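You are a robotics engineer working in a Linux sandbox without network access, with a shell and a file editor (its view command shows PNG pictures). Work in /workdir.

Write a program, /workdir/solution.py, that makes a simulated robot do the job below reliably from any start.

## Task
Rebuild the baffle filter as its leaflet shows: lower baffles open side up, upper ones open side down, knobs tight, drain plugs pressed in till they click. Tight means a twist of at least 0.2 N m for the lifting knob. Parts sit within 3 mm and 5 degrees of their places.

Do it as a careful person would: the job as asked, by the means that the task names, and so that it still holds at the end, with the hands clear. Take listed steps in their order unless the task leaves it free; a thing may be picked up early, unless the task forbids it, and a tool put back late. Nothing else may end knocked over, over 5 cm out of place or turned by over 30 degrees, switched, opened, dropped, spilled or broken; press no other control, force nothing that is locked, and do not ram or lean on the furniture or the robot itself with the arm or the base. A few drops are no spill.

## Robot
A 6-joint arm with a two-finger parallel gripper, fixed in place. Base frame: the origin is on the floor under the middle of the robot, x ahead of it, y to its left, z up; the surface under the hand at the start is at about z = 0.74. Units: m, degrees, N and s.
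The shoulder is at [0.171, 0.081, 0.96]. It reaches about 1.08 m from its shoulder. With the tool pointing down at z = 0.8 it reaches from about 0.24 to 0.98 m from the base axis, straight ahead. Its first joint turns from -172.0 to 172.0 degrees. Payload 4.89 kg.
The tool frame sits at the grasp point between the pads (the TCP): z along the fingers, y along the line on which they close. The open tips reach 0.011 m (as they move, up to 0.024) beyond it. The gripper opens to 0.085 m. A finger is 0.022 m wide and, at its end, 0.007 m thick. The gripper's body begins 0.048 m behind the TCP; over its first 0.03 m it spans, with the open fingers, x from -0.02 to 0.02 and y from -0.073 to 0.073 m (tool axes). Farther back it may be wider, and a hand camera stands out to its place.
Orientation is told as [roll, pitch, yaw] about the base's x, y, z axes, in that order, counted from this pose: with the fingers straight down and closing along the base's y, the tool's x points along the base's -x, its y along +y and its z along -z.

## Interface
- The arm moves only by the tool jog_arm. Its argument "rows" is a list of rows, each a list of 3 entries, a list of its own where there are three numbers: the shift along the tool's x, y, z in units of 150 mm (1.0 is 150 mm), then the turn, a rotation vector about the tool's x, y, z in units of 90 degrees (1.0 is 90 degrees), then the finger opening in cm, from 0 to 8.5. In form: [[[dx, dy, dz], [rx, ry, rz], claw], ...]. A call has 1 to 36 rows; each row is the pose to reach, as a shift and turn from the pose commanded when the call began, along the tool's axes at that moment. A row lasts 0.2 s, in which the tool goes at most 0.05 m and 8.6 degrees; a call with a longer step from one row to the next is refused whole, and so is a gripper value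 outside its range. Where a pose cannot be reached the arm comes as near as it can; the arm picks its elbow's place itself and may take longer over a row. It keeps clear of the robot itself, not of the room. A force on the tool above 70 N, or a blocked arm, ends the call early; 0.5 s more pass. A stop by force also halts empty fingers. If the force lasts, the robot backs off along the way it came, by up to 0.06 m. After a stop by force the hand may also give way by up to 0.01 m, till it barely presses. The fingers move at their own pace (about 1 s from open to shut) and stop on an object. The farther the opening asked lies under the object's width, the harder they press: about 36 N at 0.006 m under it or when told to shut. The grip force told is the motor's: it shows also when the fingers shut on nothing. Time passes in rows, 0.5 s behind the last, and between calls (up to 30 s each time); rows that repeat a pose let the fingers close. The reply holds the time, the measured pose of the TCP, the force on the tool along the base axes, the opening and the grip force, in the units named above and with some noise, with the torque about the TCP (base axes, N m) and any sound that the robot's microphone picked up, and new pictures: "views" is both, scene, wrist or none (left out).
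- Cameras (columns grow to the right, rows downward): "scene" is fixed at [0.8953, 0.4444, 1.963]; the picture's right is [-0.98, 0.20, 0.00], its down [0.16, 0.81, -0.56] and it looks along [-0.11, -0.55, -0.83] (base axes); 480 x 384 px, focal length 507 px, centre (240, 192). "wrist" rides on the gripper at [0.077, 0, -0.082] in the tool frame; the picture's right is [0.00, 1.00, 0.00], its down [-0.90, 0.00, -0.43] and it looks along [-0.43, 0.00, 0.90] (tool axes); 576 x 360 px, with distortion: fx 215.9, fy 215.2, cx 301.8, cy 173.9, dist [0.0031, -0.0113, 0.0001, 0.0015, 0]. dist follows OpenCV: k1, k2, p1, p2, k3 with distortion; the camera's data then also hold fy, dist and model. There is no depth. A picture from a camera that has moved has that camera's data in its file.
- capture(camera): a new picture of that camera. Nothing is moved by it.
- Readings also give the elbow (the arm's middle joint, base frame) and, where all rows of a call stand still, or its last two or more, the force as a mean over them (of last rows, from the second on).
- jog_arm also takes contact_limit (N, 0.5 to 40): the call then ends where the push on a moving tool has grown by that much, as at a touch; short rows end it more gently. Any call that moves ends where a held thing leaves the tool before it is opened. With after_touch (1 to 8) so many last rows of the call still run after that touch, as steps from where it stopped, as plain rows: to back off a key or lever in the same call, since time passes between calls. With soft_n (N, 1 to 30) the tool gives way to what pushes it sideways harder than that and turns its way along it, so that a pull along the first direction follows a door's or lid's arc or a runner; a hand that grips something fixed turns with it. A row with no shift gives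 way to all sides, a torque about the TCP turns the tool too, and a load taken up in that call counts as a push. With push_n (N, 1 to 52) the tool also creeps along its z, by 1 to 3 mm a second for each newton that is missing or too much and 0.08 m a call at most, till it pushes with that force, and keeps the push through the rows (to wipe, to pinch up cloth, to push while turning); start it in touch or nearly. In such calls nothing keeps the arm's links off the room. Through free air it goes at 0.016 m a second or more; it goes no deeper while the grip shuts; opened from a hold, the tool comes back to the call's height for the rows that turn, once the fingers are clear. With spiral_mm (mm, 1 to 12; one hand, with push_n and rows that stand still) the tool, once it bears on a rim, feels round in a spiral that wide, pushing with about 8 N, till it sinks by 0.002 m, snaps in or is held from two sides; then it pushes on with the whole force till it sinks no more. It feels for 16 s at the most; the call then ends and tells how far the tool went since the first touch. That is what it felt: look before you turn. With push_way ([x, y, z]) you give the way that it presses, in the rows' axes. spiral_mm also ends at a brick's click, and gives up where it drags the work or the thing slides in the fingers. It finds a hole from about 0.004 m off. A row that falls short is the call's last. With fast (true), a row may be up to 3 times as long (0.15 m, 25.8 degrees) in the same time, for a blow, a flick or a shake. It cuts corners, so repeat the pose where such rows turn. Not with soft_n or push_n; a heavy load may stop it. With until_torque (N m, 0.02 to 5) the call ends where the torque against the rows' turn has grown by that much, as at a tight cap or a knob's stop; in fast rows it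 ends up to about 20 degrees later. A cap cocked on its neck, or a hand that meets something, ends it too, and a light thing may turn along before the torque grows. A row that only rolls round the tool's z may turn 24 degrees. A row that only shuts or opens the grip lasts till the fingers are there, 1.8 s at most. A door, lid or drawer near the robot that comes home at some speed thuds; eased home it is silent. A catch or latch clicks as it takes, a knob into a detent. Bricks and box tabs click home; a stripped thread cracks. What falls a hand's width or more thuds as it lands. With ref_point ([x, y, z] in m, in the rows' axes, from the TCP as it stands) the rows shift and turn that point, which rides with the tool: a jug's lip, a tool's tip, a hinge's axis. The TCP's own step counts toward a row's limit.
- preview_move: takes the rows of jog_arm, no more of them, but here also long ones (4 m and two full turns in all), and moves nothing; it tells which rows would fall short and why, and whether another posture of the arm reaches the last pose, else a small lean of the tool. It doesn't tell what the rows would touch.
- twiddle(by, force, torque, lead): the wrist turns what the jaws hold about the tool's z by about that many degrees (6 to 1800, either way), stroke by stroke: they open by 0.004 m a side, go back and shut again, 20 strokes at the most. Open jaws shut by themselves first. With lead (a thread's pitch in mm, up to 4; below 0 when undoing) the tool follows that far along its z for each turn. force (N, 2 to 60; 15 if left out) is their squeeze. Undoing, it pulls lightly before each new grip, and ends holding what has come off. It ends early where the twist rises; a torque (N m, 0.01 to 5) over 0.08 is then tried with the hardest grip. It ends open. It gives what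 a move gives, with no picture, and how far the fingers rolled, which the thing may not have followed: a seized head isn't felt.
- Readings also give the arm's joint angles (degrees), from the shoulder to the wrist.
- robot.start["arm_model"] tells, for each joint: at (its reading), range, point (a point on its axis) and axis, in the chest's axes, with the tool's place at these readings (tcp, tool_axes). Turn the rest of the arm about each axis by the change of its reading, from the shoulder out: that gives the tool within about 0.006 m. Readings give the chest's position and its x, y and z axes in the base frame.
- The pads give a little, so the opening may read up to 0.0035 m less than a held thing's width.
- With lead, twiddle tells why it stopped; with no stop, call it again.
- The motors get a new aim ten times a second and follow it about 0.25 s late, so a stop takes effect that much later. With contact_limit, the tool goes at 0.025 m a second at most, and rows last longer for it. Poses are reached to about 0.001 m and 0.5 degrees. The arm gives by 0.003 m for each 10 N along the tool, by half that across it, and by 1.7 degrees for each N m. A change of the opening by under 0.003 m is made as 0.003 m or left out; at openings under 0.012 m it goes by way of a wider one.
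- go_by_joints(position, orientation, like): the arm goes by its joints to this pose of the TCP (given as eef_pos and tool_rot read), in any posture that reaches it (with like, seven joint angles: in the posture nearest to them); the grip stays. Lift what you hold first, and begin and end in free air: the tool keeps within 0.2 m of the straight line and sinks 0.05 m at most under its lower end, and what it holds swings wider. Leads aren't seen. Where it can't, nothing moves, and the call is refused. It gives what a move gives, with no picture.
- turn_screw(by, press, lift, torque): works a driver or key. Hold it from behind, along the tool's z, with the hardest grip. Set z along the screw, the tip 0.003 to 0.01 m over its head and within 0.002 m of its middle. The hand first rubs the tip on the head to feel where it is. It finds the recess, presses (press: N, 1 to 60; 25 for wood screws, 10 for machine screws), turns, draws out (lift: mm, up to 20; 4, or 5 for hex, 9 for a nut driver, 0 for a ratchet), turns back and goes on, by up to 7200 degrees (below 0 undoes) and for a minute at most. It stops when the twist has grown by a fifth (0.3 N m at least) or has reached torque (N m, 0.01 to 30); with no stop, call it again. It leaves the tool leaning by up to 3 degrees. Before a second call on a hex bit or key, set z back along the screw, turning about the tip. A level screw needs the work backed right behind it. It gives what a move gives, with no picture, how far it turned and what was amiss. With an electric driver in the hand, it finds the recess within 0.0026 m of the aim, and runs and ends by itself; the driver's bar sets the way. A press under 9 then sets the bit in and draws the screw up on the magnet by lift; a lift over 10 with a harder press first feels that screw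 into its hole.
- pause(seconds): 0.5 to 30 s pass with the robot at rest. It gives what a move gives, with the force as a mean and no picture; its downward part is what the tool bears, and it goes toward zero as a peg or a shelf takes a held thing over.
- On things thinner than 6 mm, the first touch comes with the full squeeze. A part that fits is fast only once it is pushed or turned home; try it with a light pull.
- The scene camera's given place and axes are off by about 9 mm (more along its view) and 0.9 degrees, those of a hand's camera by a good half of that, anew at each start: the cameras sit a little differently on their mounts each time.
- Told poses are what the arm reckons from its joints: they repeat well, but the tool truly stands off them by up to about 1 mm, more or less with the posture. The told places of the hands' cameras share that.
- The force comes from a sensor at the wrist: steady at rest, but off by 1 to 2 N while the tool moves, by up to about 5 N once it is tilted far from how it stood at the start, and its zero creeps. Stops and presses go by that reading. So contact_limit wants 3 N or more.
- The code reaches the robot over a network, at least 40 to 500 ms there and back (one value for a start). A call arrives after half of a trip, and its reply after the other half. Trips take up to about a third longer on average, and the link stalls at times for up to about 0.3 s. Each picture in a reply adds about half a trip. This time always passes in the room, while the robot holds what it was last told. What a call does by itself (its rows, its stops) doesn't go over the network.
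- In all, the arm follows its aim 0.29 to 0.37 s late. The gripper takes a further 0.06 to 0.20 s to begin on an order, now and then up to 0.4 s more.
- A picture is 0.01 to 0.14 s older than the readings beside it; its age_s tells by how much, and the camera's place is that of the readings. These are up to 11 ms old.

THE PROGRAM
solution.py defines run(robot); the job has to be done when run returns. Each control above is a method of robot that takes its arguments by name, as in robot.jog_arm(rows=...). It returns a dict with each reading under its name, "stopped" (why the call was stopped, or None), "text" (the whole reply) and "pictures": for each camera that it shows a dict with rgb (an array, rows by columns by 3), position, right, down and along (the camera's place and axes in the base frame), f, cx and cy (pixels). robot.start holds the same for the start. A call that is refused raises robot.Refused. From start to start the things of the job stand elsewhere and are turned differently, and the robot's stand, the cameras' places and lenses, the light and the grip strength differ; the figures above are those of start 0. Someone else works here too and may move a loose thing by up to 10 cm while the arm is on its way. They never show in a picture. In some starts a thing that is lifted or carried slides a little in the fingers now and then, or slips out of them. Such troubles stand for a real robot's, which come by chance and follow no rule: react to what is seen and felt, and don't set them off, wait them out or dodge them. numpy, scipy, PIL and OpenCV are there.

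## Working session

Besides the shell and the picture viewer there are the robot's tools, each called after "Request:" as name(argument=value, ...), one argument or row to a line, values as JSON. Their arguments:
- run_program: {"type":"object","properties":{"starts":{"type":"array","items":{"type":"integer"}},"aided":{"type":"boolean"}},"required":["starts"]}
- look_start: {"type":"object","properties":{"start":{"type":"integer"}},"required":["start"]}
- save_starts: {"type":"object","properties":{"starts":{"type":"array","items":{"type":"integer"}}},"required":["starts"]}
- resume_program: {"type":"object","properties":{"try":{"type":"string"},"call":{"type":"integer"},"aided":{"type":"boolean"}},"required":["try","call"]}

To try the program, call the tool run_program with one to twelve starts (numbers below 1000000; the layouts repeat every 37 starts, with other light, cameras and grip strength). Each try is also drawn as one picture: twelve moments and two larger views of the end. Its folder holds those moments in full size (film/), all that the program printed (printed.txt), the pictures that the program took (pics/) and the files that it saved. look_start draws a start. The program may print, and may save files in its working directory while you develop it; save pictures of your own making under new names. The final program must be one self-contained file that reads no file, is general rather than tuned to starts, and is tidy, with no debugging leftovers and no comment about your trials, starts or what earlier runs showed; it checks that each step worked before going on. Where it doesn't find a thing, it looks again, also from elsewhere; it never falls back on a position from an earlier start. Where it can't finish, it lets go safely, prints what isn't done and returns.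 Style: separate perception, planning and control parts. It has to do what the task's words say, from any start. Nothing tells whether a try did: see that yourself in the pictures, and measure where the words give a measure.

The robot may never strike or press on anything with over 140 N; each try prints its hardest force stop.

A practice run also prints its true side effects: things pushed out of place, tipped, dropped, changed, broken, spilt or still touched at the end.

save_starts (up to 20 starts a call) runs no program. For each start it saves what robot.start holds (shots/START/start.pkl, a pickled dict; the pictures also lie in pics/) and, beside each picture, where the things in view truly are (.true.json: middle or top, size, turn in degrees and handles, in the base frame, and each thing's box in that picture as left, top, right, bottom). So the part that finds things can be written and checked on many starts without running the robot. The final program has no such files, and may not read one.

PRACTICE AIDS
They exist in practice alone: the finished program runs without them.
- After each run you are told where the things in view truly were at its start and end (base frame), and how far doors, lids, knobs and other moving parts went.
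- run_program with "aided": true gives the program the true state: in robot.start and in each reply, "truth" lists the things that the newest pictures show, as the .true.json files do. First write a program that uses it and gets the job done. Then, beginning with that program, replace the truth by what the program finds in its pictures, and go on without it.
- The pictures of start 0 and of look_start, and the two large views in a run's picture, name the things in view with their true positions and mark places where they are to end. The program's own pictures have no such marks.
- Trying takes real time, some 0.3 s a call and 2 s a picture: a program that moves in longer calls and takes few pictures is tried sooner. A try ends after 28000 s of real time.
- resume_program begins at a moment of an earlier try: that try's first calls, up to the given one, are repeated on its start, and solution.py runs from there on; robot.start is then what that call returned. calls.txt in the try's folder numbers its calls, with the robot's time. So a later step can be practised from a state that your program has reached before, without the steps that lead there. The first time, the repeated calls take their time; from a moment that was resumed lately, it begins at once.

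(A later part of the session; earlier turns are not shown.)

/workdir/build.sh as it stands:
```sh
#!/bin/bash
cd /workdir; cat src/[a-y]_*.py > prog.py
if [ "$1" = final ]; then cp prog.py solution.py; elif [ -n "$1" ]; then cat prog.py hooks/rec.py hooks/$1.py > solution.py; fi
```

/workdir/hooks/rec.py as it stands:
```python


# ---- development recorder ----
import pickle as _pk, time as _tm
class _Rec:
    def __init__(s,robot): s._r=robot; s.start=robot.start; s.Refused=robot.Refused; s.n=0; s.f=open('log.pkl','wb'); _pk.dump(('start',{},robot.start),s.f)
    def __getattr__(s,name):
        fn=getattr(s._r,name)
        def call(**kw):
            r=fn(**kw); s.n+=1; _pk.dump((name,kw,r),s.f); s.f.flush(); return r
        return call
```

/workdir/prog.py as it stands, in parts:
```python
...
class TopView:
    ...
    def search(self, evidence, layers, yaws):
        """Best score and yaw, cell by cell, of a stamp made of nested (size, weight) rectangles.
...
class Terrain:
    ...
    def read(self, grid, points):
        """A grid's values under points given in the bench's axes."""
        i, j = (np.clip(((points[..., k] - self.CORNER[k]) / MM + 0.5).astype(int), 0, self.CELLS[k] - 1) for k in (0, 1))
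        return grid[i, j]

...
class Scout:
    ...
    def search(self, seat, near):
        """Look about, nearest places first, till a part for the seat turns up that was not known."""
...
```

```bash
cd /workdir && sed -n 231,490p src/t_*; ls; cat hooks/dbg.py
```

```text
            self.failures.append(grasp.tool)
            arm.grip(min(release_opening(arm.width), grasp.opening))
            arm.follow(arm.line([behind], 0.02))
            raise Setback(f"the jaws missed the {move.part.kind.name}")
        self.stock.loose.remove(move.part)
        self.held, self.grasp = replace(move.part, pose=shift(*short) @ grasp.held), grasp
        if self.stock.may_be_caught(move.part) and not self.lift_out():
            self.let_go()
            self.failures.append(grasp.tool)
            self.vain_pulls += 1
            raise (Setback if self.vain_pulls < 4 else Stuck)(f"the {move.part.kind.name} is stuck where it lies")

    def grips(self, grasp):
        fitting = max(grasp.width - 3.8 * MM, EMPTY) < self.arm.width < grasp.width + 2.5 * MM
        return fitting and self.arm.reading["grip_force"] > 5

    def bring(self, goal):
        """Carry the part to a tool pose and see how it sits in the jaws there. Gives the view, or None if it isn't seen."""
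        view = self.scout.go(goal, load=self.load)
        pose, support = measure_held(view, self.held.kind, self.held.pose)
        if not self.grips(self.grasp) or support < 0.33:
            return None
        self.held.pose = pose
        return view

    def lift_out(self):
        """Lift the part a little with a light pull. Tells whether it came; if it is held fast the hand goes back."""
        start = self.arm.aim
        fast = self.arm.feel([raised(start, 15 * MM)], 8) and self.grips(self.grasp)
        if fast:
            self.arm.feel([start], 12)
        return not fast

    def let_go(self):
        """Open the jaws and draw back. Gives the part where it was left and the view of it."""
        part, self.held = replace(self.held, pose=self.arm.tool @ self.held.pose, views=()), None
        self.last_seen[part.kind] = part.position
        return part, self.draw_back(release_opening(max(self.grasp.width, self.arm.width)))

    def draw_back(self, opening):
        """Open the jaws, wider if something stays caught between them, and back away. Gives the view from there."""
        arm = self.arm
        for opening in opening + np.array([0, 6, 12]) * MM:
            arm.grip(opening)
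            if arm.reading["grip_force"] < 0.7:
                break
            arm.feel([raised(arm.aim, 3 * MM)], 8)
        away = [arm.aim @ shift(z=-12 * MM), arm.aim @ shift(z=-LOOK_BACK)]
        if arm.follow(arm.line(away[:1], 6 * MM) + [(pose, opening) for pose in paced(np.stack(away), 0.03, 6)], True):
            arm.hold_still()
        arm.true_up()
        return self.scout.view()

    def set_down(self, move):
        """Put the part on a free spot and measure it there."""
        kind, place = self.held.kind, move.tool @ move.grasp.held
        self.bring(raised(move.tool, 25 * MM))
        goal = tool_for(place[None], self.held.pose, kind, move.tool)
        goal = goal if self.scout.kinematics.posture(goal, slack=1).reachable else move.tool
        self.arm.feel([raised(goal, 12 * MM), raised(goal, -4 * MM)], 4)
        part, view = self.let_go()
        self.stock.loose.append(part)
        self.stock.update(view, part)

    def line_up(self, seat, tool):
        """Hold the part over its seat and measure both. Gives the tool pose that brings it to rest there."""
        for _ in range(3):
            view = self.bring(raised(tool, seat.hover))
            if view is None:
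                raise Setback(f"the {seat.kind.name} is not in the jaws as it was")
            found = self.stock.track_frame(view, [Thing(self.held.shape, view.hand.pose @ self.held.pose)])
            if not found:
                self.scout.refind_frame([self.held], self.load)
            tool = tool_for(raised(self.stock.frame.pose @ seat.poses, seat.rest), self.held.pose, seat.kind, tool)
            released = tool if seat.kind.round else raised(tool, seat.drop + 3.5 * MM)
            if not self.scout.space(margin=0).fits(released[None], [self.grasp.width])[0]:
                raise Setback(f"the {seat.kind.name} cannot be seated as it is held")
            if found:
                return tool
        raise Setback("the frame cannot be measured")

    def lower(self, seat, tool, force):
        """Lower the part till it rests or the fingers have no more room. Tells whether it is in its seat by then."""
        arm, lowest = self.arm, -2.5 * MM
        if seat.drop:
            lowest = min(lowest + self.scout.space().shortfall(raised(tool, lowest)[None], self.grasp.width)[0], seat.drop)
        self.last_seen[seat.kind] = carry(tool, self.held.position)
        touched = arm.feel([raised(tool, seat.hover - 8 * MM), raised(tool, lowest)], force)
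        if not self.grips(self.grasp):
            raise Setback(f"the {seat.kind.name} has left the jaws")
        if seat.kind.round:
            on_rim = arm.tool[2, 3] - tool[2, 3] > seat.play
            arm.press(9, **({"spiral_mm": 5} if on_rim else {}))
        is_in = arm.tool[2, 3] - tool[2, 3] < max(lowest + 2.5 * MM, seat.play)
        if is_in and touched and not seat.kind.round:
            arm.lift(0.6 * MM)
        return is_in

    def insert(self, seat, tool):
        """Lower the part into its seat; after a miss, more firmly and a little to either side."""
        for force, aside in ((5, 0), (9, 0), (9, 0.6 * MM), (9, -0.6 * MM)):
            tool = self.line_up(seat, tool)
            beside = shift(*self.stock.frame.pose[:3, :2].sum(1) * aside) @ tool
            if self.lower(seat, beside, force) or not self.lift_out():
                return
        raise Blocked(f"the {seat.kind.name} does not go in")

    def confirm(self, shows, view, seat):
        """Whether a test of the seat holds, if not in this view then together with one from elsewhere."""
        if shows([view], seat):
            return True
        outline = carry(self.stock.frame.pose @ seat.poses[0], seat.kind.shape.points[::20])
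        other = self.scout.look_at(outline, tried=[view.eye])
        return other is not None and self.stock.track_frame(other) and shows([other, view], seat)

    def place(self, move):
        """Put the part in the jaws into its seat and see that it stays there."""
        seat = move.seat
        self.insert(seat, move.tool)
        part, view = self.let_go()
        self.stock.track_frame(view, [part])
        if not self.confirm(self.stock.shows_filled, view, seat):
            raise Setback(f"the {seat.kind.name} is not seen in its seat")
        self.stock.filled.append(seat)

    def come_over(self, seat, height, opening, roll):
        """Travel to just above the pose, fingers down, that has the fingertips this high over the seat. Gives that pose."""
        middle = carry(self.stock.frame.pose @ seat.poses[0], (0, 0, height + tip_depth(opening)))
        tools = make_pose(middle) @ spin("z", range(0, 360, 5)) @ FINGERS_DOWN
        postures = self.scout.kinematics.posture(tools)
        tool = tools[np.argmin(np.abs(postures.roll - roll) + 1000 * ~postures.reachable)]
        self.scout.travel(raised(tool, 25 * MM), opening)
        return tool

    def screw_on(self, seat):
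        """Run the knob that stands on its stud down, stroke by stroke, and tighten it. Tells whether it got tight."""
        arm, width = self.arm, KNOB.shape.size[0]
        loose, tight = release_opening(width), False
        if not arm.feel([self.come_over(seat, seat.rest - BITE[KNOB], loose, -165)], 5):
            for _ in range(14):
                stopped = arm.wind(165, width - 4.4 * MM, advance=THREAD_PITCH, until_torque=0.15)
                tight = bool(stopped) and arm.width > width - 3 * MM and self.tighten(loose)
                if tight:
                    break
                arm.wind(-165, loose)
        view = self.draw_back(loose)
        self.stock.track_frame(view)
        return tight and self.confirm(self.stock.shows_seated, view, seat)

    def tighten(self, loose):
        """Turn the knob on in small steps with a fresh, hard grip. Tells whether its twist rose to tight."""
        arm, twists = self.arm, [0]
        arm.grip(loose)
        if arm.roll > 60:
            arm.wind(60, loose)
        free = np.mean([arm.twist(0) for _ in range(2)])
        arm.grip(0)
        while arm.roll < 165 and np.mean(twists[-2:]) < TIGHT and (len(twists) < 8 or np.mean(twists[-4:]) > 0.06):
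            twists.append(arm.twist(3) - free)
        return np.mean(twists[-2:]) >= TIGHT

    def press_home(self, seat):
        """Press the plug that stands in its socket with shut fingers. Tells whether it clicked down into its place."""
        arm = self.arm
        tool = self.come_over(seat, PLUG_TOP, 0, arm.roll)
        for force in (42, 50, 50):
            if not arm.feel([raised(tool, -4 * MM)], 4):
                break
            arm.bear_down(tool, force)
            clicked, height = "heard" in arm.reading, arm.tool[2, 3] - tool[2, 3]
            arm.follow(arm.line([raised(tool, 15 * MM)], 6 * MM))
            if abs(height) < (3 * MM if clicked else 1.5 * MM):
                return True
        return False

    def make_fast(self, seat):
        """Tighten a knob or press a plug home."""
        if seat.kind.round and not (self.screw_on(seat) if seat.kind is KNOB else self.press_home(seat)):
            self.stock.filled.pop()
            raise Setback(f"the {seat.kind.name} does not get fast")

    def free_hand(self):
        """Rise, and put down whatever is still in the jaws."""
        arm = self.arm
        if self.held is not None and not self.lift_out():
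            self.let_go()
        arm.lift(0.02)
        if self.held is not None and arm.grip(0) < EMPTY:
            stop, back = carry(arm.tool, self.held.position), self.last_seen[self.held.kind]
            self.last_seen[self.held.kind] = stop + (back - stop) * min(0.08 / np.linalg.norm(back - stop), 1)
            self.held = None
        if self.held is not None:
            grasp = self.grasp._replace(tool=arm.aim, held=self.held.pose)
            move = Planner(self.scout.kinematics, self.stock, arm.aim).put_away(self.held, grasp)
            if move is None:
                raise Stuck(f"there is no room to put the {self.held.kind.name} down")
            self.set_down(move)

    def regroup(self, seat, setback):
        """After a setback: empty the hand, and find out where a part that is missed has got to."""
        if isinstance(setback, NoWay) and self.grasp is not None:
            self.failures.append(self.grasp.tool)
        self.free_hand()
        if self.stock.count(seat.kind) < self.counted:
            self.scout.retrieve(seat, self.last_seen[seat.kind])
        elif isinstance(setback, Blocked):
            self.scout.inspect(seat, (self.stock.frame.pose @ seat.poses[0])[:3, 3])
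        self.counted = 0

    def fill(self, seat):
        """Go on, through setbacks, till a part sits fast in this seat."""
        setback = None
        for _ in range(self.TRIES):
            try:
                if setback is not None:
                    self.regroup(seat, setback)
                setback = None
                if not self.stock.holds(seat):
                    move = self.approach(self.choose(seat), seat)
                    self.pick(move)
                    self.set_down(move) if move.seat is None else self.place(move)
                if self.stock.holds(seat):
                    self.counted = min(self.stock.count(seat.kind), seat.kind.count)
                    return self.make_fast(seat)
            except (Setback, Interrupted) as error:
                setback = error
                print(f"{seat.name}: {setback}")
        raise Stuck(setback or "it took too many moves")

    def review(self):
        """Stand back and look the filter over. Gives the knobs' and plugs' seats that are no longer seen filled."""
        self.arm.lift(0.04)
        view = self.scout.look_at(carry(self.stock.frame.pose, FRAME.points[::20]))
        if view is None or not self.stock.track_frame(view):
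            raise Setback("the filter cannot be looked over")
        return [seat for seat in SEATS if seat.kind.round and not self.confirm(self.stock.shows_seated, view, seat)]


def run(robot):
    scout, fitter, to_do = Scout(robot), None, list(SEATS)
    try:
        scout.survey()
        fitter = Fitter(scout)
        while to_do:
            fitter.fill(to_do[0])
            to_do.pop(0)
        to_do = fitter.review()
    except (Stuck, Setback, Interrupted, robot.Refused) as trouble:
        print(f"Stopped: {trouble}.")
        if fitter is not None:
            with suppress(Stuck, Setback, Interrupted, robot.Refused):
                fitter.free_hand()
        scout.arm.lift(0.08)
    print(f"Not done: {', '.join(seat.name for seat in to_do)}." if to_do else "The filter is rebuilt.")
build.sh
corr5.npy
dimframe.py
dimparts.py
dv.py
e.py
ed.py
explore_base.py
fitlib.py
framefit.pkl
framefit2.pkl
geo.py
hooks
mask5.npy
mkresume.py
mont.py
pics
prog.py
replay.py
runs
sh.py
shots
solution.py
src
start0
stats.py
t.py
t10.py
t11.py
t12.py
t13.py
t14.py
t15.py
t16.py
t17.py
t18.py
t19.py
t2.py
t20.py
t21.py
t22.py
t23.py
t24.py
t25.py
t3.py
t4.py
t5.py
t6.py
t7.py
t8.py
t9.py
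tp.py
tq.py
v

# ---- development tracing ----
_run=run; _T=open('trace.txt','w'); _R=[None]
def _say(*a): print(f"{_R[0].n}/{_A[0].reading['time_s']:.0f}" if _A[0] else '',*a,file=_T,flush=True)
_A=[None]
def _wrap(owner,name,fmt):
    g=globals(); fn=getattr(owner,name) if owner else g[name]
    def w(*a,**k):
        try: r=fn(*a,**k)
        except Exception as e: _say(name,'RAISED',type(e).__name__,str(e)[:150]); raise
        try:
            t=fmt(r,*a,**k)
            if t is not None: _say(name,t)
        except Exception as e: _say(name,'fmt',repr(e))
        return r
    if owner: setattr(owner,name,w)
    else: g[name]=w
def _mm(v): return np.round(np.asarray(v)*1000,1).tolist()
def _v(v): return ','.join(f'{x:.1f}'.replace('-0.0','0').replace('0.0','0') if abs(x)<.05 else f'{x:.1f}' for x in v)
def _d(a,b,axes=np.eye(3)):
    s=step_between(a,b); return f"d {_v(s[:3]@axes*1000)} r {_v(np.degrees(s[3:]@axes))}"
def _p(p): return f"{p.kind.name[:6]}{np.round(p.position*1000).astype(int).tolist()}/{angle_between(p.pose[:3,2],UP):.0f}"
_ai=Arm.__init__
def _init(s,r): _ai(s,r); _A[0]=s
Arm.__init__=_init
_wrap(Scout,'survey',lambda r,s:' '.join(map(_p,s.stock.loose))+f" frame {_mm(s.stock.frame.position)} {heading(s.stock.frame.pose):.2f} in bench {_mm(carry(inverse(s.stock.bench),s.stock.frame.position))}")
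_wrap(Scout,'search',lambda r,s,seat,near:' '.join(map(_p,s.stock.loose)))
_wrap(Fitter,'approach',lambda m,s,mv,seat:f"{seat.name} {_p(m.part)} {'STAGE ' if m.seat is None else ''}lean {angle_between(m.grasp.tool[:3,2],-UP):.0f}>{angle_between(m.tool[:3,2],-UP):.0f} w{m.grasp.width*1000:.0f}+{(m.grasp.opening-m.grasp.width)*1000:.0f} cost {m.cost:.1f}")
_wrap(Fitter,'pick',lambda r,s,m:f"w {s.arm.width*1000:.1f} {_d(m.grasp.held,s.held.pose)}")
_wrap(None,'measure_held',lambda r,v,k,h:f"{_d(h,r[0])} s{r[1]:.2f}")
_ms=mean_support; _S=[]
def mean_support(*a,**k): r=_ms(*a,**k); _S.append(r); return r
_tf=Stock.track_frame
def _track(s,*a):
    b=s.frame.pose; r=_tf(s,*a); _say('frame',r,_d(b,s.frame.pose),np.round(_S[-2:],2)); return r
Stock.track_frame=_track
_lk=likeness; _L=[None]
def likeness(v,p,*b): r=_lk(v,p,*b); _L[0]=(r,p); return r
_wrap(Stock,'shows_seated',lambda r,s,v,seat,h=0:f"{r} {_d(raised(s.frame.pose@seat.poses[0],h),_L[0][1].pose,s.frame.pose[:3,:3])} e{_L[0][0].edges:.2f} c{_L[0][0].colour:.2f}")
_wrap(Arm,'feel',lambda r,s,poses,f:f"{r} left {_v((poses[-1][:3,3]-s.tool[:3,3])*1000)} F {_v(s.reading['force'])}")
_wrap(Arm,'press',lambda r,s,*f,**k:f"{f} {k} {r} {(s.reading['stopped'] or '')[17:80]} z {s.tool[2,3]*1000:.1f}")
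_tw=Arm.twist; _TQ=[]
def _twist(s,d): r=_tw(s,d); _TQ.append(f"{r:.2f}"+('' if d else '*')); return r
Arm.twist=_twist
def _tq(r,s,l): t=' '.join(_TQ); _TQ.clear(); return f"{r} {t}"
_wrap(Fitter,'tighten',_tq)
_wrap(Stock,'find_stray',lambda r,s,k,v,near:f"near {_mm(near)} "+(_p(s.stray) if s.stray in s.loose else 'none'))
_wrap(Scout,'inspect',lambda r,s,seat,*a:' '.join(_p(p) for p in s.stock.loose if p.kind is seat.kind))
_wrap(Fitter,"lower",lambda r,s,seat,t,f:f"{r} {_v((s.arm.tool-t)[:3,3]*1000)}")
_wrap(Fitter,'press_home',lambda r,s,seat:f"{r}")
_wrap(Arm,'wind',lambda r,s,to,op,*a,**k:(f"{s.roll:.0f}/{to:.0f} {(r or '')[:40]}" if r else None))
_wrap(Arm,'jog',lambda r,s,rows,**k:(f"heard {r['heard']}" if r.get('heard') else (r['stopped'][:120] if r['stopped'] and ('left' in r['stopped'] or not {'contact_limit','until_torque','push_n'}&set(k)) else None)))
for _n in ('place','set_down','free_hand','insert','screw_on'): _wrap(Fitter,_n,lambda r,*a:None)
_fh=Fitter.free_hand; _N=[0]; _LIM=[9]
def _free(s):
    _N[0]+=1
    if _N[0]>_LIM[0]: raise Stuck('dev limit')
    return _fh(s)
Fitter.free_hand=_free
def run(robot):
    _R[0]=robot=_Rec(robot)
    _run(robot); _say('end')
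_wrap(Arm,'bear_down',lambda r,s,h,f:f"{f} h {(s.tool[2,3]-h[2,3])*1000:.1f} F {_v(s.reading['force'])} {(s.reading['stopped'] or '')[:80]}")
```

```bash
cd /workdir && export OMP_NUM_THREADS=1 OPENBLAS_NUM_THREADS=1 && ./build.sh && cat > tidy.py <<'E'
import ast,re,collections,tokenize,io
src=open('prog.py').read(); tree=ast.parse(src)
uses=collections.Counter()
for n in ast.walk(tree):
    if isinstance(n,ast.Name) and isinstance(n.ctx,ast.Load): uses[n.id]+=1
    if isinstance(n,ast.Attribute) and isinstance(n.ctx,ast.Load): uses[n.attr]+=1
    if isinstance(n,ast.Constant) and isinstance(n.value,str) and n.value.isidentifier(): uses[n.value]+=1
defs=[]
for n in ast.walk(tree):
    if isinstance(n,(ast.FunctionDef,ast.ClassDef)): defs.append((n.name,n.lineno))
    if isinstance(n,(ast.Import,ast.ImportFrom)): defs+=[((a.asname or a.name),n.lineno) for a in n.names]
    if isinstance(n,ast.Name) and isinstance(n.ctx,ast.Store): defs.append((n.id,n.lineno))
    if isinstance(n,ast.Attribute) and isinstance(n.ctx,ast.Store): defs.append((n.attr,n.lineno))
print('unused',[(a,b) for a,b in defs if not uses[a] and not a.startswith('_')])
for f in ast.walk(tree):
    if isinstance(f,ast.FunctionDef):
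        loads={n.id for n in ast.walk(f) if isinstance(n,ast.Name) and isinstance(n.ctx,ast.Load)}
        st={n.id for n in ast.walk(f) if isinstance(n,ast.Name) and isinstance(n.ctx,ast.Store)}|{a.arg for a in f.args.args}
        u=[x for x in st-loads if x not in('_','self','cls')]
        if u: print('local',f.name,u)
print('longest',max(map(len,src.splitlines())),sum(len(l)>125 for l in src.splitlines()))
print([ (i+1,l.strip()[:100]) for i,l in enumerate(src.splitlines()) if re.search(r'\b(trial|truth|debug|TODO|open\(|imwrite|pickle|start \d|run \d)',l)])
print([ (i+1,l.strip()[:100]) for i,l in enumerate(src.splitlines()) if 'print(' in l])
E
python3 tidy.py; python3 -m pyflakes prog.py 2>&1 | head; ls runs | tail -4; ls runs/* -d | wc -l; df -h /workdir | tail -1
```

```text
unused [('run', 2254)]
longest 130 5
[]
[(2242, 'print(f"{seat.name}: {setback}")'), (2264, 'print(f"Stopped: {trouble}.")'), (2269, 'print(f"Not done: {\', \'.join(seat.name for seat in to_do)}." if to_do else "The filter is rebuilt.")')]
python3.13: No module named pyflakes
032_start288
032_start289
032_start293
032_start320
130
/dev/vda        252G  6.7G   75G   9% /
```

```bash
cd /workdir && ./build.sh final && md5sum solution.py && cp solution.py final_v1.py && python3 -c "import ast;ast.parse(open('solution.py').read())" && tail -5 solution.py
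```

```text
3d5cb45997983807144eadb0101d801a  solution.py
        if fitter is not None:
            with suppress(Stuck, Setback, Interrupted, robot.Refused):
                fitter.free_hand()
        scout.arm.lift(0.08)
    print(f"Not done: {', '.join(seat.name for seat in to_do)}." if to_do else "The filter is rebuilt.")
```

Request:
run_program(
  starts=[296,297,298,299,300,301,302,303,304,305,306,307],
)

```text
start 296: the program ran to its end; ended at 828 s after 250 calls; force stops 0; side effects: none; picture: runs/033_start296/film.png
truly, at the start (base frame, m): baffle middle [0.875, -0.009, 0.757], turned 143.0 degrees; baffle middle [0.851, -0.121, 0.757], turned 130.0 degrees; baffle middle [0.923, -0.139, 0.757], turned 128.0 degrees; baffle middle [0.962, -0.191, 0.757], turned -45.0 degrees; baffle middle [1.004, -0.233, 0.757], turned -45.0 degrees; baffle middle [1.095, -0.264, 0.757], turned -24.0 degrees; baffle middle [0.41, -0.488, 0.757], turned 135.0 degrees; baffle middle [0.453, -0.53, 0.757], turned 135.0 degrees; baffle middle [0.495, -0.573, 0.757], turned 135.0 degrees; baffle middle [0.537, -0.615, 0.757], turned 135.0 degrees; baffle middle [0.58, -0.658, 0.757], turned 135.0 degrees; keeper bar middle [0.788, -0.441, 0.755], turned -135.0 degrees; keeper bar middle [0.832, -0.485, 0.755], turned 45.0 degrees; lifting knob middle [0.674, -0.646, 0.763], turned -135.0 degrees; lifting knob middle [0.637, -0.682, 0.763], turned -135.0 degrees; drain plug middle [0.434, -0.713, 0.758], turned 143.0 degrees
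truly, at the end (base frame, m): baffle middle [0.633, -0.384, 0.763], turned 45.0 degrees; baffle middle [0.6, -0.417, 0.763], turned 45.0 degrees; baffle middle [0.666, -0.352, 0.763], turned 45.0 degrees; baffle middle [0.697, -0.318, 0.763], turned -135.0 degrees; baffle middle [0.731, -0.287, 0.763], turned -135.0 degrees; baffle middle [1.106, -0.269, 0.756], turned -25.0 degrees; baffle middle [0.41, -0.488, 0.757], turned 135.0 degrees; baffle middle [0.453, -0.53, 0.757], turned 135.0 degrees; baffle middle [0.495, -0.573, 0.757], turned 135.0 degrees; baffle middle [0.537, -0.615, 0.757], turned 135.0 degrees; baffle middle [0.58, -0.658, 0.757], turned 135.0 degrees; keeper bar middle [0.788, -0.441, 0.755], turned -135.0 degrees; keeper bar middle [0.832, -0.485, 0.755], turned 45.0 degrees; lifting knob middle [0.674, -0.646, 0.763], turned -135.0 degrees; lifting knob middle [0.637, -0.682, 0.763], turned -135.0 degrees; drain plug middle [0.434, -0.713, 0.758], turned 143.0 degrees
lower baffle 6: the jaws missed the baffle
lower baffle 6: the baffle cannot be taken
lower baffle 6: no baffle is found that the hand can take
lower baffle 6: no baffle is found that the hand can take
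lower baffle 6: no baffle is found that the hand can take
lower baffle 6: no baffle is found that the hand can take
lower baffle 6: no baffle is found that the hand can take
lower baffle 6: the baffle cannot be taken
lower baffle 6: no baffle is found that the hand can take
lower baffle 6: no baffle is found that the hand can take
lower baffle 6: no baffle is found that the hand can take
lower baffle 6: no baffle is found that the hand can take
lower baffle 6: no baffle is found that the hand can take
lower baffle 6: no baffle is found that the hand can take
Stopped: no baffle is found that the hand can take.
Not done: lower baffle 6, upper baffle 1, upper baffle 2, upper baffle 3, upper baffle 4, upper baffle 5, keeper bar 1, keeper bar 2, knob 1, knob 2, drain plug 1, drain plug 2.

start 297: the program ran to its end; ended at 709 s after 255 calls; force stops 0; side effects: none; picture: runs/033_start297/film.png
truly, at the start (base frame, m): baffle middle [0.663, -0.132, 0.757], turned -31.0 degrees; baffle middle [0.735, -0.177, 0.757], turned -45.0 degrees; baffle middle [0.778, -0.219, 0.757], turned -45.0 degrees; baffle middle [0.82, -0.262, 0.757], turned -45.0 degrees; baffle middle [0.863, -0.304, 0.757], turned -45.0 degrees; baffle middle [0.943, -0.357, 0.756], turned -18.0 degrees; baffle middle [0.269, -0.559, 0.757], turned 135.0 degrees; baffle middle [0.311, -0.601, 0.757], turned 135.0 degrees; baffle middle [0.353, -0.644, 0.757], turned 135.0 degrees; baffle middle [0.396, -0.686, 0.757], turned 135.0 degrees; baffle middle [0.438, -0.728, 0.757], turned 135.0 degrees; keeper bar middle [0.646, -0.512, 0.755], turned -135.0 degrees; keeper bar middle [0.691, -0.533, 0.755], turned 45.0 degrees; lifting knob middle [0.55, -0.642, 0.763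], turned -159.0 degrees; lifting knob middle [0.394, -0.854, 0.763], turned 72.0 degrees; drain plug middle [0.245, -0.746, 0.748], turned -148.0 degrees
truly, at the end (base frame, m): baffle middle [0.459, -0.487, 0.763], turned -135.0 degrees; baffle middle [0.492, -0.455, 0.763], turned -135.0 degrees; baffle middle [0.525, -0.423, 0.763], turned 45.0 degrees; baffle middle [0.557, -0.39, 0.763], turned -135.0 degrees; baffle middle [0.589, -0.358, 0.763], turned -135.0 degrees; baffle middle [0.622, -0.326, 0.763], turned 45.0 degrees; baffle middle [0.475, -0.471, 0.771], turned -135.0 degrees; baffle middle [0.508, -0.439, 0.771], turned -135.0 degrees; baffle middle [0.541, -0.407, 0.771], turned -135.0 degrees; baffle middle [0.573, -0.374, 0.771], turned -135.0 degrees; baffle middle [0.605, -0.342, 0.771], turned -135.0 degrees; keeper bar middle [0.479, -0.345, 0.783], turned -135.0 degrees; keeper bar middle [0.601, -0.467, 0.783], turned 45.0 degrees; lifting knob middle [0.474, -0.34, 0.802], turned -175.0 degrees; lifting knob middle [0.607, -0.473, 0.802], turned 71.0 degrees; drain plug middle [0.436, -0.51, 0.774], turned 159.0 degrees
drain plug 2: the drain plug cannot be seated as it is held
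drain plug 2: the drain plug is not as it was seen
The filter is rebuilt.

start 298: the program ran to its end; ended at 769 s after 281 calls; force stops 0; side effects: none; picture: runs/033_start298/film.png
truly, at the start (base frame, m): baffle middle [0.764, -0.134, 0.757], turned -45.0 degrees; baffle middle [0.806, -0.177, 0.757], turned -45.0 degrees; baffle middle [0.849, -0.219, 0.757], turned -45.0 degrees; baffle middle [0.891, -0.262, 0.757], turned -45.0 degrees; baffle middle [0.933, -0.304, 0.757], turned -45.0 degrees; baffle middle [1.048, -0.339, 0.754], turned 124.0 degrees; baffle middle [0.339, -0.559, 0.757], turned 135.0 degrees; baffle middle [0.382, -0.601, 0.757], turned 135.0 degrees; baffle middle [0.424, -0.643, 0.757], turned 135.0 degrees; baffle middle [0.467, -0.686, 0.757], turned 135.0 degrees; baffle middle [0.509, -0.728, 0.757], turned 135.0 degrees; keeper bar middle [0.717, -0.512, 0.755], turned -135.0 degrees; keeper bar middle [0.761, -0.556, 0.755], turned 45.0 degrees; lifting knob middle [0.629, -0.694, 0.763], turned -23.0 degrees; lifting knob middle [0.501, -0.799, 0.763], turned -11.0 degrees; drain plug middle [0.321, -0.693, 0.758], turned 132.0 degrees
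truly, at the end (base frame, m): baffle middle [0.529, -0.487, 0.763], turned -135.0 degrees; baffle middle [0.563, -0.455, 0.763], turned 45.0 degrees; baffle middle [0.595, -0.423, 0.763], turned -135.0 degrees; baffle middle [0.628, -0.39, 0.763], turned -135.0 degrees; baffle middle [0.66, -0.357, 0.763], turned -135.0 degrees; baffle middle [0.693, -0.325, 0.763], turned 45.0 degrees; baffle middle [0.546, -0.472, 0.771], turned -135.0 degrees; baffle middle [0.578, -0.439, 0.771], turned -135.0 degrees; baffle middle [0.611, -0.406, 0.771], turned -135.0 degrees; baffle middle [0.644, -0.374, 0.771], turned -135.0 degrees; baffle middle [0.676, -0.342, 0.771], turned -135.0 degrees; keeper bar middle [0.55, -0.346, 0.783], turned -135.0 degrees; keeper bar middle [0.673, -0.467, 0.783], turned 45.0 degrees; lifting knob middle [0.544, -0.34, 0.802], turned -35.0 degrees; lifting knob middle [0.677, -0.473, 0.802], turned 9.0 degrees; drain plug middle [0.715, -0.302, 0.774], turned 91.0 degrees
lower baffle 6: stopped in row 6: the held thing left the tool; the commanded pose is now the measured one
upper baffle 2: stopped in row 4: the held thing left the tool; the commanded pose is now the measured one
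The filter is rebuilt.

start 299: the program ran to its end; ended at 659 s after 237 calls; force stops 0; side effects: none; picture: runs/033_start299/film.png
truly, at the start (base frame, m): baffle middle [0.745, -0.112, 0.757], turned -10.0 degrees; baffle middle [0.806, -0.177, 0.757], turned -45.0 degrees; baffle middle [0.849, -0.219, 0.757], turned -45.0 degrees; baffle middle [0.891, -0.262, 0.757], turned -45.0 degrees; baffle middle [0.933, -0.304, 0.757], turned -45.0 degrees; baffle middle [1.027, -0.334, 0.757], turned -27.0 degrees; baffle middle [0.339, -0.559, 0.757], turned 135.0 degrees; baffle middle [0.382, -0.601, 0.757], turned 135.0 degrees; baffle middle [0.424, -0.643, 0.757], turned 135.0 degrees; baffle middle [0.467, -0.686, 0.757], turned 135.0 degrees; baffle middle [0.509, -0.728, 0.757], turned 135.0 degrees; keeper bar middle [0.717, -0.512, 0.755], turned -135.0 degrees; keeper bar middle [0.761, -0.556, 0.755], turned 45.0 degrees; lifting knob middle [0.626, -0.658, 0.763], turned 101.0 degrees; lifting knob middle [0.306, -0.685, 0.763], turned -142.0 degrees; drain plug middle [0.327, -0.738, 0.758], turned 172.0 degrees
truly, at the end (base frame, m): baffle middle [0.53, -0.488, 0.763], turned -135.0 degrees; baffle middle [0.563, -0.455, 0.763], turned 45.0 degrees; baffle middle [0.595, -0.422, 0.763], turned -135.0 degrees; baffle middle [0.627, -0.39, 0.763], turned -135.0 degrees; baffle middle [0.66, -0.358, 0.763], turned -135.0 degrees; baffle middle [0.693, -0.325, 0.763], turned 45.0 degrees; baffle middle [0.547, -0.471, 0.771], turned -135.0 degrees; baffle middle [0.579, -0.439, 0.771], turned -135.0 degrees; baffle middle [0.611, -0.406, 0.771], turned -135.0 degrees; baffle middle [0.644, -0.374, 0.771],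 turned -135.0 degrees; baffle middle [0.676, -0.341, 0.771], turned -135.0 degrees; keeper bar middle [0.551, -0.345, 0.783], turned -135.0 degrees; keeper bar middle [0.672, -0.467, 0.783], turned 45.0 degrees; lifting knob middle [0.678, -0.473, 0.802], turned 87.0 degrees; lifting knob middle [0.545, -0.34, 0.802], turned -141.0 degrees; drain plug middle [0.715, -0.302, 0.774], turned -66.0 degrees
The filter is rebuilt.

start 300: the program ran to its end; ended at 642 s after 227 calls; force stops 0; side effects: none; picture: runs/033_start300/film.png
truly, at the start (base frame, m): baffle middle [0.764, -0.064, 0.757], turned -45.0 degrees; baffle middle [0.806, -0.106, 0.757], turned -45.0 degrees; baffle middle [0.911, -0.093, 0.757], turned 137.0 degrees; baffle middle [0.904, -0.18, 0.757], turned -48.0 degrees; baffle middle [0.933, -0.233, 0.757], turned -45.0 degrees; baffle middle [1.091, -0.193, 0.757], turned -19.0 degrees; baffle middle [0.339, -0.488, 0.757], turned 135.0 degrees; baffle middle [0.382, -0.53, 0.757], turned 135.0 degrees; baffle middle [0.424, -0.573, 0.757], turned 135.0 degrees; baffle middle [0.467, -0.615, 0.757], turned 135.0 degrees; baffle middle [0.509, -0.658, 0.757], turned 135.0 degrees; keeper bar middle [0.717, -0.441, 0.755], turned -135.0 degrees; keeper bar middle [0.761, -0.485, 0.755], turned 45.0 degrees; lifting knob middle [0.603, -0.646, 0.763], turned -135.0 degrees; lifting knob middle [0.349, -0.674, 0.763], turned -171.0 degrees; drain plug middle [0.465, -0.811, 0.758], turned 110.0 degrees
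truly, at the end (base frame, m): baffle middle [0.53, -0.417, 0.763], turned 45.0 degrees; baffle middle [0.562, -0.384, 0.763], turned -135.0 degrees; baffle middle [0.595, -0.352, 0.763], turned 45.0 degrees; baffle middle [0.628, -0.319, 0.763], turned -135.0 degrees; baffle middle [0.659, -0.287, 0.763], turned -135.0 degrees; baffle middle [0.692, -0.255, 0.763], turned 45.0 degrees; baffle middle [0.546, -0.401, 0.771], turned -135.0 degrees; baffle middle [0.579, -0.368, 0.771], turned -135.0 degrees; baffle middle [0.611, -0.336, 0.771], turned -135.0 degrees; baffle middle [0.644, -0.303, 0.771], turned -135.0 degrees; baffle middle [0.676, -0.27, 0.771], turned -135.0 degrees; keeper bar middle [0.55, -0.275, 0.783], turned -135.0 degrees; keeper bar middle [0.672, -0.396, 0.783], turned 45.0 degrees; lifting knob middle [0.677, -0.402, 0.802], turned -149.0 degrees; lifting knob middle [0.544, -0.269, 0.802], turned -170.0 degrees; drain plug middle [0.507, -0.439, 0.774], turned -166.0 degrees
lower baffle 2: the jaws missed the baffle
The filter is rebuilt.

start 301: the program ran to its end; ended at 721 s after 253 calls; force stops 0; side effects: none; picture: runs/033_start301/film.png
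truly, at the start (base frame, m): baffle middle [0.535, 0.445, 0.757], turned 0.0 degrees; baffle middle [0.595, 0.445, 0.757], turned 0.0 degrees; baffle middle [0.658, 0.512, 0.757], turned -9.0 degrees; baffle middle [0.715, 0.445, 0.757], turned 0.0 degrees; baffle middle [0.775, 0.445, 0.757], turned 0.0 degrees; baffle middle [0.852, 0.51, 0.757], turned -178.0 degrees; baffle middle [0.535, -0.155, 0.757], turned 180.0 degrees; baffle middle [0.595, -0.155, 0.757], turned 180.0 degrees; baffle middle [0.655, -0.155, 0.757], turned 180.0 degrees; baffle middle [0.715, -0.155, 0.757], turned 180.0 degrees; baffle middle [0.775, -0.155, 0.757], turned 180.0 degrees; keeper bar middle [0.769, 0.145, 0.755], turned -90.0 degrees; keeper bar middle [0.831, 0.145, 0.755], turned 90.0 degrees; lifting knob middle [0.811, -0.043, 0.763], turned 3.0 degrees; lifting knob middle [0.754, -0.306, 0.753], turned -164.0 degrees; drain plug middle [0.84, -0.293, 0.758], turned 132.0 degrees
truly, at the end (base frame, m): baffle middle [0.62, 0.029, 0.763], turned -90.0 degrees; baffle middle [0.62, 0.075, 0.763], turned 90.0 degrees; baffle middle [0.62, 0.122, 0.763], turned -90.0 degrees; baffle middle [0.619, 0.167, 0.763], turned -90.0 degrees; baffle middle [0.619, 0.214, 0.763], turned -90.0 degrees; baffle middle [0.619, 0.26, 0.763], turned 90.0 degrees; baffle middle [0.619, 0.053, 0.771], turned -90.0 degrees; baffle middle [0.619, 0.099, 0.771], turned -90.0 degrees; baffle middle [0.62, 0.144, 0.771], turned -90.0 degrees; baffle middle [0.619, 0.19, 0.771], turned -90.0 degrees; baffle middle [0.62, 0.237, 0.771], turned -90.0 degrees; keeper bar middle [0.533, 0.144, 0.783], turned -90.0 degrees; keeper bar middle [0.706, 0.145, 0.783], turned 90.0 degrees; lifting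 knob middle [0.525, 0.145, 0.802], turned -4.0 degrees; lifting knob middle [0.713, 0.145, 0.802], turned -155.0 degrees; drain plug middle [0.619, -0.003, 0.774], turned 157.0 degrees
lower baffle 5: the jaws missed the baffle
lower baffle 5: the baffle is not as it was seen
drain plug 1: stopped in row 5: the held thing left the tool; the commanded pose is now the measured one
The filter is rebuilt.

start 302: the program ran to its end; ended at 799 s after 254 calls; force stops 0; side effects: none; picture: runs/033_start302/film.png
truly, at the start (base frame, m): baffle middle [0.731, -0.044, 0.754], turned -45.0 degrees; baffle middle [0.771, -0.141, 0.757], turned -45.0 degrees; baffle middle [0.813, -0.184, 0.757], turned -45.0 degrees; baffle middle [0.856, -0.226, 0.757], turned -45.0 degrees; baffle middle [0.898, -0.269, 0.757], turned -45.0 degrees; baffle middle [0.94, -0.311, 0.757], turned -45.0 degrees; baffle middle [0.304, -0.523, 0.757], turned 135.0 degrees; baffle middle [0.346, -0.566, 0.757], turned 135.0 degrees; baffle middle [0.389, -0.608, 0.757], turned 135.0 degrees; baffle middle [0.431, -0.651, 0.757], turned 135.0 degrees; baffle middle [0.474, -0.693, 0.757], turned 135.0 degrees; keeper bar middle [0.705, -0.453, 0.755], turned -138.0 degrees; keeper bar middle [0.726, -0.521, 0.755], turned 45.0 degrees; lifting knob middle [0.568, -0.681, 0.763], turned -135.0 degrees; lifting knob middle [0.478, -0.872, 0.753], turned -87.0 degrees; drain plug middle [0.322, -0.711, 0.758], turned -63.0 degrees
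truly, at the end (base frame, m): baffle middle [0.494, -0.452, 0.763], turned -135.0 degrees; baffle middle [0.527, -0.419, 0.763], turned 45.0 degrees; baffle middle [0.559, -0.387, 0.763], turned -135.0 degrees; baffle middle [0.593, -0.354, 0.763], turned -135.0 degrees; baffle middle [0.625, -0.322, 0.763], turned -135.0 degrees; baffle middle [0.657, -0.289, 0.763], turned -135.0 degrees; baffle middle [0.511, -0.436, 0.771], turned -135.0 degrees; baffle middle [0.543, -0.403, 0.771], turned -135.0 degrees; baffle middle [0.576, -0.37, 0.771], turned -135.0 degrees; baffle middle [0.609, -0.338, 0.771], turned -135.0 degrees; baffle middle [0.64, -0.305, 0.771], turned -135.0 degrees; keeper bar middle [0.515, -0.309, 0.783], turned -135.0 degrees; keeper bar middle [0.636, -0.432, 0.783], turned 45.0 degrees; lifting knob middle [0.509, -0.304, 0.802], turned -145.0 degrees; lifting knob middle [0.642, -0.437, 0.802], turned -168.0 degrees; drain plug middle [0.68, -0.266, 0.774], turned -24.0 degrees
The filter is rebuilt.

start 303: the program ran to its end; ended at 716 s after 244 calls; force stops 0; side effects: none; picture: runs/033_start303/film.png
truly, at the start (base frame, m): baffle middle [0.44, 0.396, 0.755], turned -46.0 degrees; baffle middle [0.545, 0.395, 0.757], turned 0.0 degrees; baffle middle [0.605, 0.395, 0.757], turned 0.0 degrees; baffle middle [0.665, 0.395, 0.757], turned 0.0 degrees; baffle middle [0.725, 0.395, 0.757], turned 0.0 degrees; baffle middle [0.799, 0.474, 0.757], turned -16.0 degrees; baffle middle [0.485, -0.205, 0.757], turned 180.0 degrees; baffle middle [0.545, -0.205, 0.757], turned 180.0 degrees; baffle middle [0.605, -0.205, 0.757], turned 180.0 degrees; baffle middle [0.665, -0.205, 0.757], turned 180.0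 degrees; baffle middle [0.725, -0.205, 0.757], turned 180.0 degrees; keeper bar middle [0.719, 0.095, 0.755], turned -90.0 degrees; keeper bar middle [0.787, 0.199, 0.755], turned -89.0 degrees; lifting knob middle [0.747, -0.076, 0.763], turned -143.0 degrees; lifting knob middle [0.8, -0.195, 0.763], turned 158.0 degrees; drain plug middle [0.827, -0.15, 0.748], turned 71.0 degrees
truly, at the end (base frame, m): baffle middle [0.569, -0.02, 0.763], turned -90.0 degrees; baffle middle [0.57, 0.026, 0.763], turned -90.0 degrees; baffle middle [0.569, 0.072, 0.763], turned -90.0 degrees; baffle middle [0.57, 0.118, 0.763], turned -90.0 degrees; baffle middle [0.57, 0.164, 0.763], turned -90.0 degrees; baffle middle [0.57, 0.21, 0.763], turned -90.0 degrees; baffle middle [0.569, 0.003, 0.771], turned -90.0 degrees; baffle middle [0.57, 0.049, 0.771], turned -90.0 degrees; baffle middle [0.569, 0.095, 0.771], turned -90.0 degrees; baffle middle [0.57, 0.141, 0.771], turned -90.0 degrees; baffle middle [0.57, 0.187, 0.771], turned -90.0 degrees; keeper bar middle [0.483, 0.095, 0.783], turned -90.0 degrees; keeper bar middle [0.655, 0.095, 0.783], turned 90.0 degrees; lifting knob middle [0.475, 0.095, 0.802], turned -157.0 degrees; lifting knob middle [0.663, 0.095, 0.802], turned 148.0 degrees; drain plug middle [0.569, -0.052, 0.774], turned 60.0 degrees
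drain plug 1: the drain plug cannot be seated as it is held
drain plug 1: the drain plug is not as it was seen
The filter is rebuilt.

start 304: the program ran to its end; ended at 891 s after 295 calls; force stops 0; side effects: none; picture: runs/033_start304/film.png
truly, at the start (base frame, m): baffle middle [0.485, 0.445, 0.757], turned 0.0 degrees; baffle middle [0.545, 0.445, 0.757], turned 0.0 degrees; baffle middle [0.605, 0.445, 0.757], turned 0.0 degrees; baffle middle [0.657, 0.502, 0.757], turned -174.0 degrees; baffle middle [0.725, 0.445, 0.757], turned 0.0 degrees; baffle middle [0.785, 0.445, 0.757], turned 0.0 degrees; baffle middle [0.485, -0.155, 0.757], turned -180.0 degrees; baffle middle [0.545, -0.155, 0.757], turned -180.0 degrees; baffle middle [0.605, -0.155, 0.757], turned -180.0 degrees; baffle middle [0.665, -0.155, 0.757], turned -180.0 degrees; baffle middle [0.725, -0.155, 0.757], turned -180.0 degrees; keeper bar middle [0.719, 0.145, 0.755], turned -90.0 degrees; keeper bar middle [0.781, 0.145, 0.755], turned 90.0 degrees; lifting knob middle [0.725, -0.037, 0.763], turned -10.0 degrees; lifting knob middle [0.822, -0.366, 0.753], turned -23.0 degrees; drain plug middle [0.61, -0.283, 0.758], turned -19.0 degrees
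truly, at the end (base frame, m): baffle middle [0.569, 0.031, 0.763], turned -90.0 degrees; baffle middle [0.57, 0.076, 0.763], turned 90.0 degrees; baffle middle [0.57, 0.122, 0.763], turned -90.0 degrees; baffle middle [0.569, 0.168, 0.763], turned 90.0 degrees; baffle middle [0.569, 0.214, 0.763], turned -90.0 degrees; baffle middle [0.57, 0.26, 0.763], turned -90.0 degrees; baffle middle [0.57, 0.053, 0.771], turned -90.0 degrees; baffle middle [0.57, 0.099, 0.771], turned -90.0 degrees; baffle middle [0.569, 0.145, 0.771], turned -90.0 degrees; baffle middle [0.569, 0.191, 0.771], turned -90.0 degrees; baffle middle [0.569, 0.237, 0.771], turned -90.0 degrees; keeper bar middle [0.483, 0.145, 0.783], turned -90.0 degrees; keeper bar middle [0.656, 0.145, 0.783], turned 90.0 degrees; lifting knob middle [0.475, 0.145, 0.802], turned -22.0 degrees; lifting knob middle [0.663, 0.145, 0.802], turned -52.0 degrees; drain plug middle [0.569, 0.292, 0.774], turned 69.0 degrees
lower baffle 2: stopped in row 5: the held thing left the tool; the commanded pose is now the measured one
keeper bar 1: stopped in row 5: the held thing left the tool; the commanded pose is now the measured one
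keeper bar 2: stopped in row 4: the held thing left the tool; the commanded pose is now the measured one
keeper bar 2: the keeper bar is not as it was seen
knob 2: the knob is not as it was seen
The filter is rebuilt.

start 305: the program ran to its end; ended at 670 s after 234 calls; force stops 0; side effects: none; picture: runs/033_start305/film.png
truly, at the start (base frame, m): baffle middle [0.764, -0.064, 0.757], turned -45.0 degrees; baffle middle [0.806, -0.106, 0.757], turned -45.0 degrees; baffle middle [0.849, -0.148, 0.757], turned -45.0 degrees; baffle middle [0.891, -0.191, 0.757], turned -45.0 degrees; baffle middle [0.933, -0.233, 0.757], turned -45.0 degrees; baffle middle [0.976, -0.276, 0.757], turned -45.0 degrees; baffle middle [0.339, -0.488, 0.757], turned 135.0 degrees; baffle middle [0.382, -0.53, 0.757], turned 135.0 degrees; baffle middle [0.424, -0.573, 0.757], turned 135.0 degrees; baffle middle [0.467, -0.615, 0.757], turned 135.0 degrees; baffle middle [0.509, -0.658, 0.757], turned 135.0 degrees; keeper bar middle [0.717, -0.441, 0.755], turned -135.0 degrees; keeper bar middle [0.761, -0.485, 0.755], turned 45.0 degrees; lifting knob middle [0.626, -0.576, 0.763], turned 5.0 degrees; lifting knob middle [0.525, -0.782, 0.753], turned -85.0 degrees; drain plug middle [0.372, -0.678, 0.758], turned 69.0 degrees
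truly, at the end (base frame, m): baffle middle [0.53, -0.416, 0.763], turned 45.0 degrees; baffle middle [0.562, -0.384, 0.763], turned -135.0 degrees; baffle middle [0.595, -0.351, 0.763], turned -135.0 degrees; baffle middle [0.627, -0.319, 0.763], turned -135.0 degrees; baffle middle [0.66, -0.286, 0.763], turned -135.0 degrees; baffle middle [0.692, -0.253, 0.763], turned -135.0 degrees; baffle middle [0.546, -0.4, 0.771], turned -135.0 degrees; baffle middle [0.579, -0.368, 0.771], turned -135.0 degrees; baffle middle [0.611, -0.335, 0.771], turned -135.0 degrees; baffle middle [0.644, -0.303, 0.771], turned -135.0 degrees; baffle middle [0.676, -0.27, 0.771], turned -135.0 degrees; keeper bar middle [0.55, -0.275, 0.783], turned -135.0 degrees; keeper bar middle [0.672, -0.396, 0.783], turned 45.0 degrees; lifting knob middle [0.544, -0.269, 0.802], turned -17.0 degrees; lifting knob middle [0.677, -0.401, 0.802], turned -81.0 degrees; drain plug middle [0.715, -0.231, 0.774], turned 106.0 degrees
lower baffle 6: the jaws missed the baffle
The filter is rebuilt.

start 306: the program ran to its end; ended at 809 s after 276 calls; force stops 0; side effects: none; picture: runs/033_start306/film.png
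truly, at the start (base frame, m): baffle middle [0.507, 0.392, 0.757], turned 156.0 degrees; baffle middle [0.595, 0.345, 0.757], turned 0.0 degrees; baffle middle [0.655, 0.345, 0.757], turned 0.0 degrees; baffle middle [0.715, 0.345, 0.757], turned 0.0 degrees; baffle middle [0.775, 0.345, 0.757], turned 0.0 degrees; baffle middle [0.873, 0.412, 0.756], turned 29.0 degrees; baffle middle [0.535, -0.255, 0.757], turned -180.0 degrees; baffle middle [0.595, -0.255, 0.757], turned -180.0 degrees; baffle middle [0.655, -0.255, 0.757], turned -180.0 degrees; baffle middle [0.715, -0.255, 0.757], turned -180.0 degrees; baffle middle [0.775, -0.255, 0.757], turned -180.0 degrees; keeper bar middle [0.769, 0.045, 0.755], turned -90.0 degrees; keeper bar middle [0.831, 0.045, 0.755], turned 90.0 degrees; lifting knob middle [0.832, -0.119, 0.763], turned 178.0 degrees; lifting knob middle [0.609, -0.375, 0.763], turned -78.0 degrees; drain plug middle [0.839, -0.388, 0.758], turned 43.0 degrees
truly, at the end (base frame, m): baffle middle [0.619, -0.069, 0.763], turned 91.0 degrees; baffle middle [0.619, -0.022, 0.763], turned -90.0 degrees; baffle middle [0.619, 0.023, 0.763], turned -90.0 degrees; baffle middle [0.619, 0.069, 0.763], turned -89.0 degrees; baffle middle [0.618, 0.115, 0.763], turned -89.0 degrees; baffle middle [0.618, 0.161, 0.763], turned 90.0 degrees; baffle middle [0.62, -0.046, 0.771], turned -89.0 degrees; baffle middle [0.619, 0.0, 0.771], turned -90.0 degrees; baffle middle [0.619, 0.046, 0.771], turned -90.0 degrees; baffle middle [0.619, 0.092, 0.771], turned -89.0 degrees; baffle middle [0.618, 0.138, 0.771], turned -89.0 degrees; keeper bar middle [0.533, 0.045, 0.783], turned -90.0 degrees; keeper bar middle [0.705, 0.046, 0.783], turned 90.0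 degrees; lifting knob middle [0.712, 0.047, 0.802], turned 164.0 degrees; lifting knob middle [0.524, 0.045, 0.802], turned -67.0 degrees; drain plug middle [0.619, -0.101, 0.774], turned 121.0 degrees
lower baffle 5: the baffle has left the jaws
lower baffle 5: the jaws missed the baffle
lower baffle 5: the jaws missed the baffle
lower baffle 5: the jaws missed the baffle
The filter is rebuilt.

start 307: the program ran to its end; ended at 704 s after 248 calls; force stops 0; side effects: none; picture: runs/033_start307/film.png
truly, at the start (base frame, m): baffle middle [0.513, 0.526, 0.757], turned -175.0 degrees; baffle middle [0.595, 0.445, 0.757], turned 0.0 degrees; baffle middle [0.655, 0.445, 0.757], turned 0.0 degrees; baffle middle [0.715, 0.445, 0.757], turned 0.0 degrees; baffle middle [0.775, 0.445, 0.757], turned 0.0 degrees; baffle middle [0.878, 0.484, 0.755], turned 152.0 degrees; baffle middle [0.535, -0.155, 0.757], turned -180.0 degrees; baffle middle [0.595, -0.155, 0.757], turned -180.0 degrees; baffle middle [0.655, -0.155, 0.757], turned -180.0 degrees; baffle middle [0.715, -0.155, 0.757], turned -180.0 degrees; baffle middle [0.775, -0.155, 0.757], turned -180.0 degrees; keeper bar middle [0.769, 0.145, 0.755], turned -90.0 degrees; keeper bar middle [0.831, 0.145, 0.755], turned 90.0 degrees; lifting knob middle [0.838, -0.029, 0.763], turned -96.0 degrees; lifting knob middle [0.917, -0.145, 0.753], turned -98.0 degrees; drain plug middle [0.797, -0.291, 0.758], turned 176.0 degrees
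truly, at the end (base frame, m): baffle middle [0.619, 0.03, 0.763], turned 90.0 degrees; baffle middle [0.619, 0.077, 0.763], turned 90.0 degrees; baffle middle [0.62, 0.123, 0.763], turned -90.0 degrees; baffle middle [0.619, 0.169, 0.763], turned -90.0 degrees; baffle middle [0.62, 0.215, 0.763], turned -90.0 degrees; baffle middle [0.619, 0.261, 0.763], turned 90.0 degrees; baffle middle [0.619, 0.054, 0.771], turned -90.0 degrees; baffle middle [0.618, 0.1, 0.771], turned -90.0 degrees; baffle middle [0.619, 0.146, 0.771], turned -90.0 degrees; baffle middle [0.619, 0.192, 0.771], turned -90.0 degrees; baffle middle [0.62, 0.238, 0.771], turned -90.0 degrees; keeper bar middle [0.533, 0.145, 0.783], turned -90.0 degrees; keeper bar middle [0.705, 0.145, 0.783], turned 90.0 degrees; lifting knob middle [0.525, 0.145, 0.802], turned -105.0 degrees; lifting knob middle [0.713, 0.145, 0.802], turned -20.0 degrees; drain plug middle [0.619, -0.002, 0.774], turned -128.0 degrees
lower baffle 6: stopped in row 4: the held thing left the tool; the commanded pose is now the measured one
The filter is rebuilt.
```

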